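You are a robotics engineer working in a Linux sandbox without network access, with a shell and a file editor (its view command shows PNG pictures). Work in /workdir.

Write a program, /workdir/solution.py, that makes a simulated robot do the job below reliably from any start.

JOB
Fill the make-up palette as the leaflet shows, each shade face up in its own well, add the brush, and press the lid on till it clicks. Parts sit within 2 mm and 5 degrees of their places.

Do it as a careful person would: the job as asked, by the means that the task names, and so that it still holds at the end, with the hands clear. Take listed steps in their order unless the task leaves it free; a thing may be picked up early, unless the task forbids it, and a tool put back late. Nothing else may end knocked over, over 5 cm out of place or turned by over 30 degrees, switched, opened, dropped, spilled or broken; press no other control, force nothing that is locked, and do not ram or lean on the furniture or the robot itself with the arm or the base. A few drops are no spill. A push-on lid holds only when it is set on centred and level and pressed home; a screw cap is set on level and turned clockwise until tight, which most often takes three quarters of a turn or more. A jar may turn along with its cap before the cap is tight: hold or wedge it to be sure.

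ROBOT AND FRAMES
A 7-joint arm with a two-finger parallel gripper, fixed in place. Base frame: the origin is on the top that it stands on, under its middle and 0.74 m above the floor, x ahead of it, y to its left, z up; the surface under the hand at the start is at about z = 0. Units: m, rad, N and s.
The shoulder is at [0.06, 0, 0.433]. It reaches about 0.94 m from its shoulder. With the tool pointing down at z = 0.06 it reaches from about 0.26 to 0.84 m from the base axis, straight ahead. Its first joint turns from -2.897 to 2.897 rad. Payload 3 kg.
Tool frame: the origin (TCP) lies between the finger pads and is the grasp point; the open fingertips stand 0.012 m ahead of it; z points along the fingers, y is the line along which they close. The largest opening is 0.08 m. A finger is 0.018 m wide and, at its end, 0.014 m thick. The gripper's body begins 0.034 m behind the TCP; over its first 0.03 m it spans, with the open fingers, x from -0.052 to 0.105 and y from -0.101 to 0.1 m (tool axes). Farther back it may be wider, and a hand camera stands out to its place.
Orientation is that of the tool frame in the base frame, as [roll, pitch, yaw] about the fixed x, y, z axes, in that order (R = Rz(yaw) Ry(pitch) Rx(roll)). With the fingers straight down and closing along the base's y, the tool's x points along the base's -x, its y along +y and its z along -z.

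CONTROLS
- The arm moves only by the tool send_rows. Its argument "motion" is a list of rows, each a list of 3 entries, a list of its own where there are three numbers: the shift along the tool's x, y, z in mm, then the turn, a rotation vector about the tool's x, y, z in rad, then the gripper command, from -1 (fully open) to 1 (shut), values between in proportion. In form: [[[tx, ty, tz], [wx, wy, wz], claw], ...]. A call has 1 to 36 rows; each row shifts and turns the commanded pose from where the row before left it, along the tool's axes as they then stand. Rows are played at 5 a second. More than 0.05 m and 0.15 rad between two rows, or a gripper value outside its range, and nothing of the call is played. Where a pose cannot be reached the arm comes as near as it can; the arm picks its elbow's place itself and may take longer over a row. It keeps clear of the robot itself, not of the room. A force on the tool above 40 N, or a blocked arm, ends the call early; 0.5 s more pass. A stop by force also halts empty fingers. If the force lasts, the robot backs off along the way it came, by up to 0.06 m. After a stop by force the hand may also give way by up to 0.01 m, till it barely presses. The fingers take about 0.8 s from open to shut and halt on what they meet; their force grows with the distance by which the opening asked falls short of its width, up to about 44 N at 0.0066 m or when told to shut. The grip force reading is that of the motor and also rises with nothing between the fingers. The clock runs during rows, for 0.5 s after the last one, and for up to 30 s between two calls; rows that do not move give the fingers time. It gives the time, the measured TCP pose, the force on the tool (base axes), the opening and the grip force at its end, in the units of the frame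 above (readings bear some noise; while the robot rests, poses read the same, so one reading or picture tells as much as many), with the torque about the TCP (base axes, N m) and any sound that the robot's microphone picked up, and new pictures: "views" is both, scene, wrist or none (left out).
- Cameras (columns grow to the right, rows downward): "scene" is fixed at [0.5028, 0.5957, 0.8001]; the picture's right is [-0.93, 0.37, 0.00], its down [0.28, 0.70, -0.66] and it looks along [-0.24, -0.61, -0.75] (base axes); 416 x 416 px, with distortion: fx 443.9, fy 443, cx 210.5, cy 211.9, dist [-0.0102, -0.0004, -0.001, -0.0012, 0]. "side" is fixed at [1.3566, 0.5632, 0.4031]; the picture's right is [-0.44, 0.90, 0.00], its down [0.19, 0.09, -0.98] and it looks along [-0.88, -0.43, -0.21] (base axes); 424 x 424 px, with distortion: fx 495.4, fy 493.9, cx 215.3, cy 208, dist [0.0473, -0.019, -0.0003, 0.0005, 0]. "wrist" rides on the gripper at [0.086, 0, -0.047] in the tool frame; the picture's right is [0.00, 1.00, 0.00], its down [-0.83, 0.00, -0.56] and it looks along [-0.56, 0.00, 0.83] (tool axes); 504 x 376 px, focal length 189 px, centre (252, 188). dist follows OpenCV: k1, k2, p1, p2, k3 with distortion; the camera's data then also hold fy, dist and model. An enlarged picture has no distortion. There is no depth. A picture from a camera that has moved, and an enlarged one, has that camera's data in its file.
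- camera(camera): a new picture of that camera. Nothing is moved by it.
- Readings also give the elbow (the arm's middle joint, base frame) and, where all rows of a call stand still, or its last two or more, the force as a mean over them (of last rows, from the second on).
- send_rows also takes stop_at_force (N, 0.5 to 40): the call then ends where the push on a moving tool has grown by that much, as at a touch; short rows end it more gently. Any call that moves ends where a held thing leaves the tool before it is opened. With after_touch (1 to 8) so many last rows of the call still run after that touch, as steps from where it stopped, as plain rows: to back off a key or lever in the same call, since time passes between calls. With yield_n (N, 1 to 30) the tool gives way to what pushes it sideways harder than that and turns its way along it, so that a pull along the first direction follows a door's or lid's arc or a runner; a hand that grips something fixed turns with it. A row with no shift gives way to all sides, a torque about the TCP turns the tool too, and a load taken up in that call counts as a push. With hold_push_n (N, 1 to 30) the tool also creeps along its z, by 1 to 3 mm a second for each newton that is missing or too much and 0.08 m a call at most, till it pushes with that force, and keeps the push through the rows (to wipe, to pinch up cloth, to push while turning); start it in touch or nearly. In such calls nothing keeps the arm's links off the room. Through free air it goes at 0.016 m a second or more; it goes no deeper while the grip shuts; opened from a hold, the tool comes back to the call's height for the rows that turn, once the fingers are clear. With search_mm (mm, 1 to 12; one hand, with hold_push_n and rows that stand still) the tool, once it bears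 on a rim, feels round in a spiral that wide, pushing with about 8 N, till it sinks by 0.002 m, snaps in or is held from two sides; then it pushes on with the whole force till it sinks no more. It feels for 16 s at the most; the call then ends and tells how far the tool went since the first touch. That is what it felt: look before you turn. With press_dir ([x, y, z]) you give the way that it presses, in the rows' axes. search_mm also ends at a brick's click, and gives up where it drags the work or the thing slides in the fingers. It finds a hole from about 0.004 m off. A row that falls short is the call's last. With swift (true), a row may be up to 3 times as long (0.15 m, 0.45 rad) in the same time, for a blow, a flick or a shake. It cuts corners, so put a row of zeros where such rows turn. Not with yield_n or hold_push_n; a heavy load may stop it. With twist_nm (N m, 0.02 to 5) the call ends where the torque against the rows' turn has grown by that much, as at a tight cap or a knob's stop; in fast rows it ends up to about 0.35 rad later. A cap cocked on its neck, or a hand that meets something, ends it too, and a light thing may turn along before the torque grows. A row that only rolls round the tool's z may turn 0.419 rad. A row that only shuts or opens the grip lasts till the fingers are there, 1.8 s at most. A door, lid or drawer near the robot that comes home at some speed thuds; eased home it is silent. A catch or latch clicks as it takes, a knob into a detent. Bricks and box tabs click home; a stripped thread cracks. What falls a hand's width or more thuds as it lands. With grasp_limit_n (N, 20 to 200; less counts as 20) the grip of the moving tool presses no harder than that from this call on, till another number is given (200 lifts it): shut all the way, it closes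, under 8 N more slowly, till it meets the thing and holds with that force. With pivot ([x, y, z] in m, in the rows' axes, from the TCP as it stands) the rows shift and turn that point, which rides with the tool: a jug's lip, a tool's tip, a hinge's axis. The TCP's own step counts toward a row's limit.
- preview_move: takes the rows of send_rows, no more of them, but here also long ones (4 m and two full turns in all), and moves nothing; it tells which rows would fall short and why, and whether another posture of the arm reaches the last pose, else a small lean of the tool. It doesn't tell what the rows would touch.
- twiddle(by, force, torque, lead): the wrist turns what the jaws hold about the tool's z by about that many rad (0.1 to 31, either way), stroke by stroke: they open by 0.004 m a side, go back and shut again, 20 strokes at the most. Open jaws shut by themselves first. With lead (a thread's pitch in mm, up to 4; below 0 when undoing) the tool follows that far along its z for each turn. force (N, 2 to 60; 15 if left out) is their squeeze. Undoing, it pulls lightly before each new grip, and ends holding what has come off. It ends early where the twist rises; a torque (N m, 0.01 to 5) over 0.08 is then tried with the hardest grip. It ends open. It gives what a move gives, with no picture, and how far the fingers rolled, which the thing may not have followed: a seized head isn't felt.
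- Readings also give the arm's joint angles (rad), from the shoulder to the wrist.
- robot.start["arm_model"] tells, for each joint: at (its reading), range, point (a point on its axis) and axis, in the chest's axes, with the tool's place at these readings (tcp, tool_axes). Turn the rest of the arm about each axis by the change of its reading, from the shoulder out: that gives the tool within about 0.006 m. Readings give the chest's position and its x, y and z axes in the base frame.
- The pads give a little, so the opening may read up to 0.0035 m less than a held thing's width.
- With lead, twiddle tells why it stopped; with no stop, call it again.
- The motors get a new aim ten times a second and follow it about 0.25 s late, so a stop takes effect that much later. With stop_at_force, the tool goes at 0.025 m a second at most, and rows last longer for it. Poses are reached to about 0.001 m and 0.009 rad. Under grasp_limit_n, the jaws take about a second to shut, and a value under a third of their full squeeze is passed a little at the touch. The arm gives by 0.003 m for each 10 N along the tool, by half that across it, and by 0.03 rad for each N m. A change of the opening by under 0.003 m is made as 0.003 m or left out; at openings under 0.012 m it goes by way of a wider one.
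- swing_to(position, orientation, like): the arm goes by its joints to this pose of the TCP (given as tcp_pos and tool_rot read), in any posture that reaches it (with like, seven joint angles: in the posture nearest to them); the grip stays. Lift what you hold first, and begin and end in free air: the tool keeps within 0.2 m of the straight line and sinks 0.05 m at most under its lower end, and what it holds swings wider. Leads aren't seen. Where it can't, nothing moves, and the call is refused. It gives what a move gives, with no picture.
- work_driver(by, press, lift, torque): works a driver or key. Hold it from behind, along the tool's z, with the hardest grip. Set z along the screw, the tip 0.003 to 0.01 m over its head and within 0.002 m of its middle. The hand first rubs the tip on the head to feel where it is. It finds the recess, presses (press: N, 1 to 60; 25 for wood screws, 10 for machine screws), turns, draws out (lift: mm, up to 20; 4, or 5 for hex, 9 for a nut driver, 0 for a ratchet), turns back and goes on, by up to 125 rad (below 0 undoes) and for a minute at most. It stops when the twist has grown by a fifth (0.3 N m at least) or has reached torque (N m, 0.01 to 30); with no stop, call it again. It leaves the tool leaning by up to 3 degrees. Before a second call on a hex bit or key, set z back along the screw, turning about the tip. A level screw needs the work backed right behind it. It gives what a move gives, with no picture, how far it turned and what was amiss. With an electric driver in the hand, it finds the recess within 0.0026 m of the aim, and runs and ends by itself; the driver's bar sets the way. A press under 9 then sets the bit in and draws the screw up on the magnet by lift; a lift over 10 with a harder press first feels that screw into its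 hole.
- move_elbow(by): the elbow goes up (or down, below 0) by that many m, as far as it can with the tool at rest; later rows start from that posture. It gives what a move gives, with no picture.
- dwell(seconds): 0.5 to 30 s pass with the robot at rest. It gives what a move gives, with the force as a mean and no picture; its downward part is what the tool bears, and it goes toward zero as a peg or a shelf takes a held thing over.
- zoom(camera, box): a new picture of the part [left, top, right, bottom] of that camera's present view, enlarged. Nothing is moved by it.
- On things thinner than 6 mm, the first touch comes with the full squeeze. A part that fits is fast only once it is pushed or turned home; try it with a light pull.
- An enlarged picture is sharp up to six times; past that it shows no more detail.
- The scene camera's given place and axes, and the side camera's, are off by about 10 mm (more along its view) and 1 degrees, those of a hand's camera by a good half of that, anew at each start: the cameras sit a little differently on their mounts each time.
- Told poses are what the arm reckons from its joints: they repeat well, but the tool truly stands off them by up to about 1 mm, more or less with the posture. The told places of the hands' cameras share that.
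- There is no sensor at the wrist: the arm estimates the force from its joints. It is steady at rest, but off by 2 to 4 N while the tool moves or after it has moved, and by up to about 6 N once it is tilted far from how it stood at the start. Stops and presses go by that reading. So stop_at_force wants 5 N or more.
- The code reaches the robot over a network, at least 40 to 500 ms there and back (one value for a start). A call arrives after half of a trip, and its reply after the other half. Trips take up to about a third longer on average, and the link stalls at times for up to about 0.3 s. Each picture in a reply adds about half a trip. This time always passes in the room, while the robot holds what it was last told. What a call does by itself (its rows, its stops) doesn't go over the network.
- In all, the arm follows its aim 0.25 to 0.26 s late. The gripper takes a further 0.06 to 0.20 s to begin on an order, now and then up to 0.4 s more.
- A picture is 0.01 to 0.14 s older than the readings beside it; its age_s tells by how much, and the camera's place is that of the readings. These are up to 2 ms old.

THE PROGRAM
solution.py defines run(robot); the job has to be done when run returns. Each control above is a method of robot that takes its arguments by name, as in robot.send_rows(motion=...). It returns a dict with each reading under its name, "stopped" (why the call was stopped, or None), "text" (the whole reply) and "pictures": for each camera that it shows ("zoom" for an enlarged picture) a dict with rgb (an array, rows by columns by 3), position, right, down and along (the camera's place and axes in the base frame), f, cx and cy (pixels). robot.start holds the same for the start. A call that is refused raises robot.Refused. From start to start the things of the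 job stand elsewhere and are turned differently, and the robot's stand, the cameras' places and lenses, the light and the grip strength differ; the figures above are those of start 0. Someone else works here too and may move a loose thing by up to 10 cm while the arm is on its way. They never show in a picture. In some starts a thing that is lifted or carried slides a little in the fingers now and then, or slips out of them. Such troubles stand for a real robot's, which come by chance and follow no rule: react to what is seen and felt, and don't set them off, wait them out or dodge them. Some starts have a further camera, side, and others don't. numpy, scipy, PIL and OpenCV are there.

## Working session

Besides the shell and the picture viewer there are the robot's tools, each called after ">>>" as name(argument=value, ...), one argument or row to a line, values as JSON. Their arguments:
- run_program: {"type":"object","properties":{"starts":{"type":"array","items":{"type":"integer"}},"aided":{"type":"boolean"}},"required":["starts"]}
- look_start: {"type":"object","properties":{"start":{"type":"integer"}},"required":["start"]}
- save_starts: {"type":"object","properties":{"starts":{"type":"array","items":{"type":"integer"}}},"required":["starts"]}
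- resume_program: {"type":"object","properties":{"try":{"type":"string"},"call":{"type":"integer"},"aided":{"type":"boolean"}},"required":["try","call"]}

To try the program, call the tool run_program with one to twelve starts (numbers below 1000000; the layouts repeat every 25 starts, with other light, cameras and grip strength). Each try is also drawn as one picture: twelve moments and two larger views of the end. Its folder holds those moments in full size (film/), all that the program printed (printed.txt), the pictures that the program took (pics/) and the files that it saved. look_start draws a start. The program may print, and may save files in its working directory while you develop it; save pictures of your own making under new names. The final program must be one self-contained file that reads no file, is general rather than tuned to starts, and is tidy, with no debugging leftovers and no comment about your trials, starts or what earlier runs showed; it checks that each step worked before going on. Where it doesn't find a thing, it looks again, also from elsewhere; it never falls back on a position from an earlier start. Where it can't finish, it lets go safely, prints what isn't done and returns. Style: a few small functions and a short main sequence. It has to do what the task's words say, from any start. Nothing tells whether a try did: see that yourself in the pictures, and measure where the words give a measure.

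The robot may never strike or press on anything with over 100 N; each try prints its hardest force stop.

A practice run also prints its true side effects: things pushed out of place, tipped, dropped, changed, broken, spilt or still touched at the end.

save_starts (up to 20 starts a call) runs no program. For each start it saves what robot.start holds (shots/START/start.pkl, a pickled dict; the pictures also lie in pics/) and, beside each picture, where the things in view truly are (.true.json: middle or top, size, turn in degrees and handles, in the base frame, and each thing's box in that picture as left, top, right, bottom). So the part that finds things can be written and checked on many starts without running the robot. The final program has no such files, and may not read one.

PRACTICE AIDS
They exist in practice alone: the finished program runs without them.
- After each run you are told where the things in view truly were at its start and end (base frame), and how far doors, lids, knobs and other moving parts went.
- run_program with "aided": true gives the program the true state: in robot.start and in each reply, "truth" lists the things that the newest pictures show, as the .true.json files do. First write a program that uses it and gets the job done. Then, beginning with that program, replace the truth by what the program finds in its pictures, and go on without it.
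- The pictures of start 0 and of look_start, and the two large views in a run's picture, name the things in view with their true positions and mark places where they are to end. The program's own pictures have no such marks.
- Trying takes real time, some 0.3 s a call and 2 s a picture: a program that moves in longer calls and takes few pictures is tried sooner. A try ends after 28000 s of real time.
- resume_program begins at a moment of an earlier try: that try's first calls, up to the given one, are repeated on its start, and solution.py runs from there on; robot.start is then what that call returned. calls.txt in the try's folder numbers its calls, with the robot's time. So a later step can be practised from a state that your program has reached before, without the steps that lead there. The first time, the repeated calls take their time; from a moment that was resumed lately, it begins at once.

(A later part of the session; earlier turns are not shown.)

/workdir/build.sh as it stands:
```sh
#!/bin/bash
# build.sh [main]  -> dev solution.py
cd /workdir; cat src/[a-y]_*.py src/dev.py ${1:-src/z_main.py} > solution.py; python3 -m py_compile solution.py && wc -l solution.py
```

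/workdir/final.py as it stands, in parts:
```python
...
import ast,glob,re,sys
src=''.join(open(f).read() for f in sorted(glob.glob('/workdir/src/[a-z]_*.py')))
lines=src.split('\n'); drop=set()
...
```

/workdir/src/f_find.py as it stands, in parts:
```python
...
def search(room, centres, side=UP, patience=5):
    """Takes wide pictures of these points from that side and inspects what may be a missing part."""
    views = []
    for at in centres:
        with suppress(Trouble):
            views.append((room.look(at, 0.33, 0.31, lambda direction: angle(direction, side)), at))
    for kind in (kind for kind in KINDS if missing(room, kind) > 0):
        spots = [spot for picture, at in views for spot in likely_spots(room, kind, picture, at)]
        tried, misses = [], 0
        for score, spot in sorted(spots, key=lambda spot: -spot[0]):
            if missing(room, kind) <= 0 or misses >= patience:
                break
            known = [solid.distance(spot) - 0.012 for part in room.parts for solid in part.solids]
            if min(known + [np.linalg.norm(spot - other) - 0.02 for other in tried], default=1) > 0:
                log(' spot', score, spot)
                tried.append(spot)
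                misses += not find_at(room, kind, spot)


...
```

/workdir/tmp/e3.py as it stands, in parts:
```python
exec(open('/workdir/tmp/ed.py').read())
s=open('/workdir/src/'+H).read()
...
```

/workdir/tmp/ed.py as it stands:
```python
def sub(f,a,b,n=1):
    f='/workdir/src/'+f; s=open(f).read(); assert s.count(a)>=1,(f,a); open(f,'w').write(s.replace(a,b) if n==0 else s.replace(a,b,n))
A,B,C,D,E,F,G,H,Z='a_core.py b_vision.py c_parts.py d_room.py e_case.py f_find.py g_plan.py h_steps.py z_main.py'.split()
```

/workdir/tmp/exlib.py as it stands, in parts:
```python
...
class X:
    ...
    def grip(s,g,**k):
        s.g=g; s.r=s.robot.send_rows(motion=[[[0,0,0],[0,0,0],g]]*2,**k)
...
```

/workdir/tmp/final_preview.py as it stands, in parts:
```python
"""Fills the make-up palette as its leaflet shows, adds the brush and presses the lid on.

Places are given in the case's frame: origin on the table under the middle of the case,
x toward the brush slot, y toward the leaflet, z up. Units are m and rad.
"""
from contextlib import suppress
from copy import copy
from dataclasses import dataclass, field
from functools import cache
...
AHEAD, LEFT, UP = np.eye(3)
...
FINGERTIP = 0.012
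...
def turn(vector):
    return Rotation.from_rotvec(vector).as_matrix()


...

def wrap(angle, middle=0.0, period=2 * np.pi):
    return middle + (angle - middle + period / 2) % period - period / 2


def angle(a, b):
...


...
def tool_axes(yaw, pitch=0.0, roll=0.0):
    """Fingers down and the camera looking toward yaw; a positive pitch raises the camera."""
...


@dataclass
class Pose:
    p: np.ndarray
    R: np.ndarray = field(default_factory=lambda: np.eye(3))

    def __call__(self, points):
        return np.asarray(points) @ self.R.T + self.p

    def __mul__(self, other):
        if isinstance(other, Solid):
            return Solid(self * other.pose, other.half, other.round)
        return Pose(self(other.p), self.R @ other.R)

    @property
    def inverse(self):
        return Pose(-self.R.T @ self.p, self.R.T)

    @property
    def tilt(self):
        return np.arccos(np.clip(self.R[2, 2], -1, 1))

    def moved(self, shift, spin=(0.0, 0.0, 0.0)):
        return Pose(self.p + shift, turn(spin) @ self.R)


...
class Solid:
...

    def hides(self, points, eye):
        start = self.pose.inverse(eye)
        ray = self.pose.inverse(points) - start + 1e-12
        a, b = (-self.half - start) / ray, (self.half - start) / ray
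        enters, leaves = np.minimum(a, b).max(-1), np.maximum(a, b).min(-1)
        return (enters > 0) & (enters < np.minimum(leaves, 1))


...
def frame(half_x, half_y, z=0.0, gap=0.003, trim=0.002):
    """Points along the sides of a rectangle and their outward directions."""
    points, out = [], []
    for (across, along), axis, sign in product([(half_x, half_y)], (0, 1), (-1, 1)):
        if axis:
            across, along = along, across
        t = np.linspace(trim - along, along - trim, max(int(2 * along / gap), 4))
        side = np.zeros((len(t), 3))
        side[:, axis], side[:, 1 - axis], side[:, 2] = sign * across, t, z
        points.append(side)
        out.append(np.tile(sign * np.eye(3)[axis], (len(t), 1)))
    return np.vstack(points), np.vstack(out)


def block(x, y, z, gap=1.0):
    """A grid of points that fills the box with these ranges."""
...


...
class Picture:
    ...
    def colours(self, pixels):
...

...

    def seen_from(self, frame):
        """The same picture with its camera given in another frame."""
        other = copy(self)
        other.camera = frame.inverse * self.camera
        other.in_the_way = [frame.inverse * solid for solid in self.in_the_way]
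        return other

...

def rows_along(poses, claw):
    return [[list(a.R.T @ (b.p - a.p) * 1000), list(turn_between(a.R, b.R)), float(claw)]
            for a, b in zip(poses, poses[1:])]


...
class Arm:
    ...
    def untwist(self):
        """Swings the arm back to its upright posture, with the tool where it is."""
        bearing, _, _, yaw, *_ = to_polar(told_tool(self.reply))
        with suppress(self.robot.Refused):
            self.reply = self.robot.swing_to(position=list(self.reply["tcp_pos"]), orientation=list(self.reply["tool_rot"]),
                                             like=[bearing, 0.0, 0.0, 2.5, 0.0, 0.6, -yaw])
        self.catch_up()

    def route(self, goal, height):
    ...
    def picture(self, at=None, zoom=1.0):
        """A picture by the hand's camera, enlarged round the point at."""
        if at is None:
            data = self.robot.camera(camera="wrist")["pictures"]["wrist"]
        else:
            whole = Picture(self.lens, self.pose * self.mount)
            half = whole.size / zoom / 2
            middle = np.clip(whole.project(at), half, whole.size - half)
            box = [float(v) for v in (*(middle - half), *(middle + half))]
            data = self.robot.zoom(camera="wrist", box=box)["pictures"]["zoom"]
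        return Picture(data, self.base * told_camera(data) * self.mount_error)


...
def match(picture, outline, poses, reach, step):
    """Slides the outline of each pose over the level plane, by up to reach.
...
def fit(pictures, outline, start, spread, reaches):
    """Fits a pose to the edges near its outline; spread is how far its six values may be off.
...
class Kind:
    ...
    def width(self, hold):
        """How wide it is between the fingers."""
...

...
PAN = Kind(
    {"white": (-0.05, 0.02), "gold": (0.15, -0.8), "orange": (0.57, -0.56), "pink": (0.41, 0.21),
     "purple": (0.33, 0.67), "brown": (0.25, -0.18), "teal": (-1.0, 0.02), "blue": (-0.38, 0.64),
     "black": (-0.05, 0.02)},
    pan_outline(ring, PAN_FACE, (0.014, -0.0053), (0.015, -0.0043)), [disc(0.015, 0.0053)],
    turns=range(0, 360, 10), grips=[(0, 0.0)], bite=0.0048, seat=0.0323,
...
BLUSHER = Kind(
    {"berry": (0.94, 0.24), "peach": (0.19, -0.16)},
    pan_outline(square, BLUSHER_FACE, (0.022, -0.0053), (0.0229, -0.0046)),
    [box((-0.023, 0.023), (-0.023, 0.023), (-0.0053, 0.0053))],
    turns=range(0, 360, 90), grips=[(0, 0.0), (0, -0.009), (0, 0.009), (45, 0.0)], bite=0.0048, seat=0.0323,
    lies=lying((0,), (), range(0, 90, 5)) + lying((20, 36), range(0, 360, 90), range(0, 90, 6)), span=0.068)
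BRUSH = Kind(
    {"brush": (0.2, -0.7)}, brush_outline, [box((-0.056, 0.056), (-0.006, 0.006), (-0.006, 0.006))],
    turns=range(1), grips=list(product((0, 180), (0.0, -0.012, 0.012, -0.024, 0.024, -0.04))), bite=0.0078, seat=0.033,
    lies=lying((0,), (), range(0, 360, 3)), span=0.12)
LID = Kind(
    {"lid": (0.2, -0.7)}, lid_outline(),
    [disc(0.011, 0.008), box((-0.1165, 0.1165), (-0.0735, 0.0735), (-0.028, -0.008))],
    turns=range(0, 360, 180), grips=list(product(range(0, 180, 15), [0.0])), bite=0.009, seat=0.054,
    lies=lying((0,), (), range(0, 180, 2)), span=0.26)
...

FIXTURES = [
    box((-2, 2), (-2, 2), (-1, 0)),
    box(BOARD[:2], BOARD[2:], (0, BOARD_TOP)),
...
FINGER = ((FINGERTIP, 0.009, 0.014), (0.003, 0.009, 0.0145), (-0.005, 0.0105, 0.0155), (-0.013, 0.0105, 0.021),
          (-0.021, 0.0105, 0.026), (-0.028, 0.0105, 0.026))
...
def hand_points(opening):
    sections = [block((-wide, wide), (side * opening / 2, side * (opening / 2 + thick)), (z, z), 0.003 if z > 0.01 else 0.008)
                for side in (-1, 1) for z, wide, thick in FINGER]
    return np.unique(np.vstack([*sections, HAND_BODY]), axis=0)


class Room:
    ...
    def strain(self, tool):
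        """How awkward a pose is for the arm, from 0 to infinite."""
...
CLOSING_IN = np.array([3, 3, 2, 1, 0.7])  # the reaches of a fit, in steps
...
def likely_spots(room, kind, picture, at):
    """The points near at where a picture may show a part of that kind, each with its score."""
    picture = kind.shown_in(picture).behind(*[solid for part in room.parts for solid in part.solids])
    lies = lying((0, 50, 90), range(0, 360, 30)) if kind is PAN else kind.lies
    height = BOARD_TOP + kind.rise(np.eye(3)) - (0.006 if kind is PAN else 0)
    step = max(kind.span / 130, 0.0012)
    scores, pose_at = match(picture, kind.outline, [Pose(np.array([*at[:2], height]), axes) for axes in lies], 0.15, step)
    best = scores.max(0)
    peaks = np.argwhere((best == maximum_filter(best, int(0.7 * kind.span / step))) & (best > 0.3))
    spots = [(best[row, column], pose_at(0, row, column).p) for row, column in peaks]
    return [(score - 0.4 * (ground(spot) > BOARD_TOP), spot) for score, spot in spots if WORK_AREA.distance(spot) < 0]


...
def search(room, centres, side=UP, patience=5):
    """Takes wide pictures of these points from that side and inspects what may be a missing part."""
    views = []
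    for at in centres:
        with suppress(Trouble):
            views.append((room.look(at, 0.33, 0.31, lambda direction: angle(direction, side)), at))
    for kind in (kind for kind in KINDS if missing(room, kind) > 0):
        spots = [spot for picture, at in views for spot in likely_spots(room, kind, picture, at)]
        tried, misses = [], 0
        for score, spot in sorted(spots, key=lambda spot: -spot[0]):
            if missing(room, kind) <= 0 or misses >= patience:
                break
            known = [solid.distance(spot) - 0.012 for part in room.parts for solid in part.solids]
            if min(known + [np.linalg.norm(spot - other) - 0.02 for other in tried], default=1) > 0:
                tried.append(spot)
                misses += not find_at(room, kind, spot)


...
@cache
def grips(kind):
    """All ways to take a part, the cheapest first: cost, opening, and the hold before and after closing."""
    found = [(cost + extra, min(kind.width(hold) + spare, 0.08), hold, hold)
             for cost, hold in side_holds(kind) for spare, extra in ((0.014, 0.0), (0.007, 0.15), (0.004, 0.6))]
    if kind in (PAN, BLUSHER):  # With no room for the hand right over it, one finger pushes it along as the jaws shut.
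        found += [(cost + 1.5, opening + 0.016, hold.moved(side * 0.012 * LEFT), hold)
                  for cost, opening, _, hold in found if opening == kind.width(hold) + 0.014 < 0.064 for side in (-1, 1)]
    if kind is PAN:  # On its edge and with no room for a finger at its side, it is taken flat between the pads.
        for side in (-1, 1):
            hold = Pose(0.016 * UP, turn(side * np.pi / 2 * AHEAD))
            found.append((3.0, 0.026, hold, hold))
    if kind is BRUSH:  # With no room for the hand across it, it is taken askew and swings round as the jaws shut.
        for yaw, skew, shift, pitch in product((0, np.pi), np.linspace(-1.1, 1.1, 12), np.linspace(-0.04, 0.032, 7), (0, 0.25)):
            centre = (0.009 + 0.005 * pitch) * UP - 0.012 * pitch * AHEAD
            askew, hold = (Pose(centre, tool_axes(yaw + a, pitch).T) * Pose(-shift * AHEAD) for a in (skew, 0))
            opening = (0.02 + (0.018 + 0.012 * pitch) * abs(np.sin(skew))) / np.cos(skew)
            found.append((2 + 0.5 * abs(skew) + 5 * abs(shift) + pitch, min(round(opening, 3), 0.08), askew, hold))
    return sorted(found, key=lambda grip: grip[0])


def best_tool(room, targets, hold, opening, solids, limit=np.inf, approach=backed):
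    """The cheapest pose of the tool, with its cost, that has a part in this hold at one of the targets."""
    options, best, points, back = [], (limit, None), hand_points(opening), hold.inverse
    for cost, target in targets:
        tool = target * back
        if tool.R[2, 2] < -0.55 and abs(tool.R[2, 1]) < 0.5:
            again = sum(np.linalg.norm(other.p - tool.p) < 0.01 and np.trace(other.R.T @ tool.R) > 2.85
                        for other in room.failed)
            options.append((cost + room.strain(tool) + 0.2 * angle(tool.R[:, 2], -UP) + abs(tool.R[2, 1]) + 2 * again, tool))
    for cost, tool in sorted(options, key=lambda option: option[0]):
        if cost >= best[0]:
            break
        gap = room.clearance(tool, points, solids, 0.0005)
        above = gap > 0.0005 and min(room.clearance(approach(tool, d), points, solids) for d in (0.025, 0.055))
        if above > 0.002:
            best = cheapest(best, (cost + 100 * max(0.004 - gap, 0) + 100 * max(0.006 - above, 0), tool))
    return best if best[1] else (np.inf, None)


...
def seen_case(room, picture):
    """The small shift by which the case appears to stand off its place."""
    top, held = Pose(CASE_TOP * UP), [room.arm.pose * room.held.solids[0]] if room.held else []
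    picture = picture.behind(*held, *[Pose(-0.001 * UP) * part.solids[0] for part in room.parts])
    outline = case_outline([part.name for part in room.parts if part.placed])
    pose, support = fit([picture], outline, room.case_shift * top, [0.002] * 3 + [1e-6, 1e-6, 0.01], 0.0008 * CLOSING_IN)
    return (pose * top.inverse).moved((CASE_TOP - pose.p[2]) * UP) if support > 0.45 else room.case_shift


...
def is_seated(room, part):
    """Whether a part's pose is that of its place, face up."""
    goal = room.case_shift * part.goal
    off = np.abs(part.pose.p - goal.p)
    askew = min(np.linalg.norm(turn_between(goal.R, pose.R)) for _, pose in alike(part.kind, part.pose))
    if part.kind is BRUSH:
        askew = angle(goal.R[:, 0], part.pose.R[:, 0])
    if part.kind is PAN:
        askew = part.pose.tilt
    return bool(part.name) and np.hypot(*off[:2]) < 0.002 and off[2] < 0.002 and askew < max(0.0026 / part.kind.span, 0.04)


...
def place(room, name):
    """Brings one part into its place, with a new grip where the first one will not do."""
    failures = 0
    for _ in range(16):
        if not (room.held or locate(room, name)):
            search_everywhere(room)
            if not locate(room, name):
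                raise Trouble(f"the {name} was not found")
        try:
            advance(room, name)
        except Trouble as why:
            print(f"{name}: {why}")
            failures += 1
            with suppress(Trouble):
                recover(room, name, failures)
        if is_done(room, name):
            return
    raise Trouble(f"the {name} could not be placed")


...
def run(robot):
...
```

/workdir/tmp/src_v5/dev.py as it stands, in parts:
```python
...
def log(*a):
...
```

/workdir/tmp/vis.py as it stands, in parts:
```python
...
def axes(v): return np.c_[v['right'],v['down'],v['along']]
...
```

```bash
cd /workdir && cat > tmp/e4.py <<'EOF'
exec(open('/workdir/tmp/ed.py').read())
sub(A,'''"""Fills the make-up palette as its leaflet shows, adds the brush and presses the lid on.

Places are given''','''"""Fills the make-up palette as its leaflet shows, adds the brush and presses the lid on.

The hand's camera finds the case and is calibrated on its wells; it then finds the parts by their
outlines and names them by their colours. Each part is gripped, measured in the fingers, lowered into
its place and checked there. A part that has moved, slipped or lies the wrong way up is found anew or
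set down for a better grip. The main sequence is run(), at the end.

Places are given''')
sub(A,'''            self.reply = self.robot.swing_to(position=list(self.reply["tcp_pos"]), orientation=list(self.reply["tool_rot"]),
                                             like=[bearing, 0.0, 0.0, 2.5, 0.0, 0.6, -yaw])
''','''            self.reply = self.robot.swing_to(position=list(self.reply["tcp_pos"]),
                                             orientation=list(self.reply["tool_rot"]),
                                             like=[bearing, 0.0, 0.0, 2.5, 0.0, 0.6, -yaw])
''')
sub(A,'''    for (across, along), axis, sign in product([(half_x, half_y)], (0, 1), (-1, 1)):
        if axis:
            across, along = along, across
''','''    for axis, sign in product((0, 1), (-1, 1)):
        across, along = (half_y, half_x) if axis else (half_x, half_y)
''')
sub(A,'''class Pose:
    p:''','''class Pose:
    """A place and axes. Called with points it maps them; times a pose or a solid it maps that."""
    p:''')
sub(A,'''    def hides(self, points, eye):
''','''    def hides(self, points, eye):
        """For each point, whether the solid's box stands between it and the eye."""
''')
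sub(A,'''def rows_along(poses, claw):
''','''def rows_along(poses, claw):
    """The rows of send_rows that lead from each pose to the next."""
''')
sub(A,'''            box = [float(v) for v in (*(middle - half), *(middle + half))]
            data = self.robot.zoom(camera="wrist", box=box)["pictures"]["zoom"]''','''            corners = [float(v) for v in (*(middle - half), *(middle + half))]
            data = self.robot.zoom(camera="wrist", box=corners)["pictures"]["zoom"]''')
sub(A,'''    def seen_from(self, frame):
        """The same picture with its camera given in another frame."""
        other = copy(self)
        other.camera = frame.inverse * self.camera
        other.in_the_way = [frame.inverse * solid for solid in self.in_the_way]
''','''    def seen_from(self, origin):
        """The same picture with its camera given in another frame."""
        other = copy(self)
        other.camera = origin.inverse * self.camera
        other.in_the_way = [origin.inverse * solid for solid in self.in_the_way]
''')
sub(A,'''def wrap(angle, middle=0.0, period=2 * np.pi):
    return middle + (angle - middle + period / 2) % period - period / 2
''','''def wrap(yaw, middle=0.0):
    """The same direction, within half a turn of middle."""
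    return middle + (yaw - middle + np.pi) % (2 * np.pi) - np.pi
''')
sub(D,'''    sections = [block((-wide, wide), (side * opening / 2, side * (opening / 2 + thick)), (z, z), 0.003 if z > 0.01 else 0.008)
                for side in (-1, 1) for z, wide, thick in FINGER]
''','''    """Points on the hand's surface, in the tool frame; they lie closest on the fingertips."""
    sections = [block((-wide, wide), (side * opening / 2, side * (opening / 2 + thick)), (z, z),
                      gap=0.003 if z == FINGERTIP else 0.008) for side in (-1, 1) for z, wide, thick in FINGER]
''')
sub(D,'''FIXTURES = [
''','''# The table, the board, the case, the guides round the case and the rests on the board.
FIXTURES = [
''')
sub(F,'''    scores, pose_at = match(picture, kind.outline, [Pose(np.array([*at[:2], height]), axes) for axes in lies], 0.15, step)
''','''    guesses = [Pose(np.array([*at[:2], height]), axes) for axes in lies]
    scores, pose_at = match(picture, kind.outline, guesses, 0.15, step)
''')
sub(F,'''        for score, spot in sorted(spots, key=lambda spot: -spot[0]):''','''        for _, spot in sorted(spots, key=lambda spot: -spot[0]):''')
sub(F,"log(' spot', score, spot)","log(' spot', _, spot)")
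s=open('/workdir/src/'+G).read()
a=s.index('@cache\ndef grips'); b=s.index('def best_tool')
s=s[:a]+'''def sliding_grips(kind, plain):
    """With no room for the hand right over a pan, one finger pushes it along as the jaws shut."""
    for (cost, opening, _, hold), side in product(plain, (-1, 1)):
        if opening == kind.width(hold) + 0.014 < 0.064:
            yield cost + 1.5, opening + 0.016, hold.moved(side * 0.012 * LEFT), hold


def flat_grips():
    """On its edge and with no room for a finger at its side, a round pan is taken flat between the pads."""
    for side in (-1, 1):
        hold = Pose(0.016 * UP, turn(side * np.pi / 2 * AHEAD))
        yield 3.0, 0.026, hold, hold


def askew_grips():
    """With no room for the hand across it, the brush is taken askew and swings round as the jaws shut."""
    skews, shifts = np.linspace(-1.1, 1.1, 12), np.linspace(-0.04, 0.032, 7)
    for yaw, skew, shift, pitch in product((0, np.pi), skews, shifts, (0, 0.25)):
        centre = (0.009 + 0.005 * pitch) * UP - 0.012 * pitch * AHEAD
        askew, hold = (Pose(centre, tool_axes(yaw + a, pitch).T) * Pose(-shift * AHEAD) for a in (skew, 0))
        opening = (0.02 + (0.018 + 0.012 * pitch) * abs(np.sin(skew))) / np.cos(skew)
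        yield 2 + 0.5 * abs(skew) + 5 * abs(shift) + pitch, min(round(opening, 3), 0.08), askew, hold


@cache
def grips(kind):
    """All ways to take a part, the cheapest first: cost, opening, and the hold before and after closing."""
    plain = [(cost + extra, min(kind.width(hold) + spare, 0.08), hold, hold)
             for cost, hold in side_holds(kind) for spare, extra in ((0.014, 0.0), (0.007, 0.15), (0.004, 0.6))]
    special = {PAN: [*sliding_grips(kind, plain), *flat_grips()], BLUSHER: sliding_grips(kind, plain),
               BRUSH: askew_grips(), LID: []}
    return sorted([*plain, *special[kind]], key=lambda grip: grip[0])


'''+s[b:]
open('/workdir/src/'+G,'w').write(s)
sub(G,'''            options.append((cost + room.strain(tool) + 0.2 * angle(tool.R[:, 2], -UP) + abs(tool.R[2, 1]) + 2 * again, tool))
''','''            lean = 0.2 * angle(tool.R[:, 2], -UP) + abs(tool.R[2, 1])
            options.append((cost + room.strain(tool) + lean + 2 * again, tool))
''')
sub(H,'''    pose, support = fit([picture], outline, room.case_shift * top, [0.002] * 3 + [1e-6, 1e-6, 0.01], 0.0008 * CLOSING_IN)
''','''    spread = [0.002] * 3 + [1e-6, 1e-6, 0.01]
    pose, support = fit([picture], outline, room.case_shift * top, spread, 0.0008 * CLOSING_IN)
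''')
sub(H,'''    return bool(part.name) and np.hypot(*off[:2]) < 0.002 and off[2] < 0.002 and askew < max(0.0026 / part.kind.span, 0.04)
''','''    near = np.hypot(*off[:2]) < 0.002 and off[2] < 0.002
    return bool(part.name) and near and askew < max(0.0026 / part.kind.span, 0.04)
''')
sub(Z,'''        except Trouble as why:
            print(f"{name}: {why}")''','''        except (Trouble, room.arm.robot.Refused) as why:
            print(f"{name}: {why}")''')
sub(Z,'''    except Trouble as why:
        print(f"Stopped''','''    except (Trouble, robot.Refused) as why:
        print(f"Stopped''')
EOF
python3 tmp/e4.py; grep -n "wrap(" src/*.py; ./build.sh; python3 final.py tmp/final_preview.py
cat > tmp/t6.py <<'EOF'
import glob,numpy as np
def ns(d):
    g={'__name__':'__main__'}; exec(compile(''.join(open(f).read() for f in sorted(glob.glob(d+'/[a-y]_*.py'))),'s','exec'),g); return g
a,b=ns('/workdir/tmp/src_v5'),ns('/workdir/src')
for k in ('PAN','BLUSHER','BRUSH','LID'):
    x,y=a['grips'](a[k]),b['grips'](b[k]); print(k,len(x),len(y),all(p[0]==q[0] and p[1]==q[1] and np.allclose(p[2].p,q[2].p) and np.allclose(p[3].R,q[3].R) for p,q in zip(x,y)))
print(np.allclose(a['hand_points'](.03),b['hand_points'](.03)), np.allclose(a['frame'](.1,.05)[0],b['frame'](.1,.05)[0]))
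for f in ((),('white','berry','brush')):
    x,y=(np.unique(np.hstack(g['case_outline'](f)(None)).round(7),axis=0) for g in (a,b)); print(np.allclose(x,y))
EOF
python3 tmp/t6.py
```

```text
src/a_core.py:83:def wrap(yaw, middle=0.0):
src/a_core.py:292:    yaw = wrap(heading(-(turn(-lean) @ R)[:, 0]), np.pi / 4)
src/d_room.py:99:        twist = abs(wrap(heading(tool.R[:, 1]) - heading(outward) - 0.75 * np.pi))
1803 solution.py
1706 lines
unused []
undefined []
unused local match {'score'}
long function fit 34
long function calibrate 31
PAN 6002 6002 True
BLUSHER 39980 39980 True
BRUSH 6492 6492 True
LID 4392 4392 True
True True
True
True
```

```bash
cd /workdir && ./build.sh && cp -r src tmp/src_v6 && df -h /workdir | tail -1
```

```text
1803 solution.py
/dev/vda        252G  8.7G   73G  11% /
```

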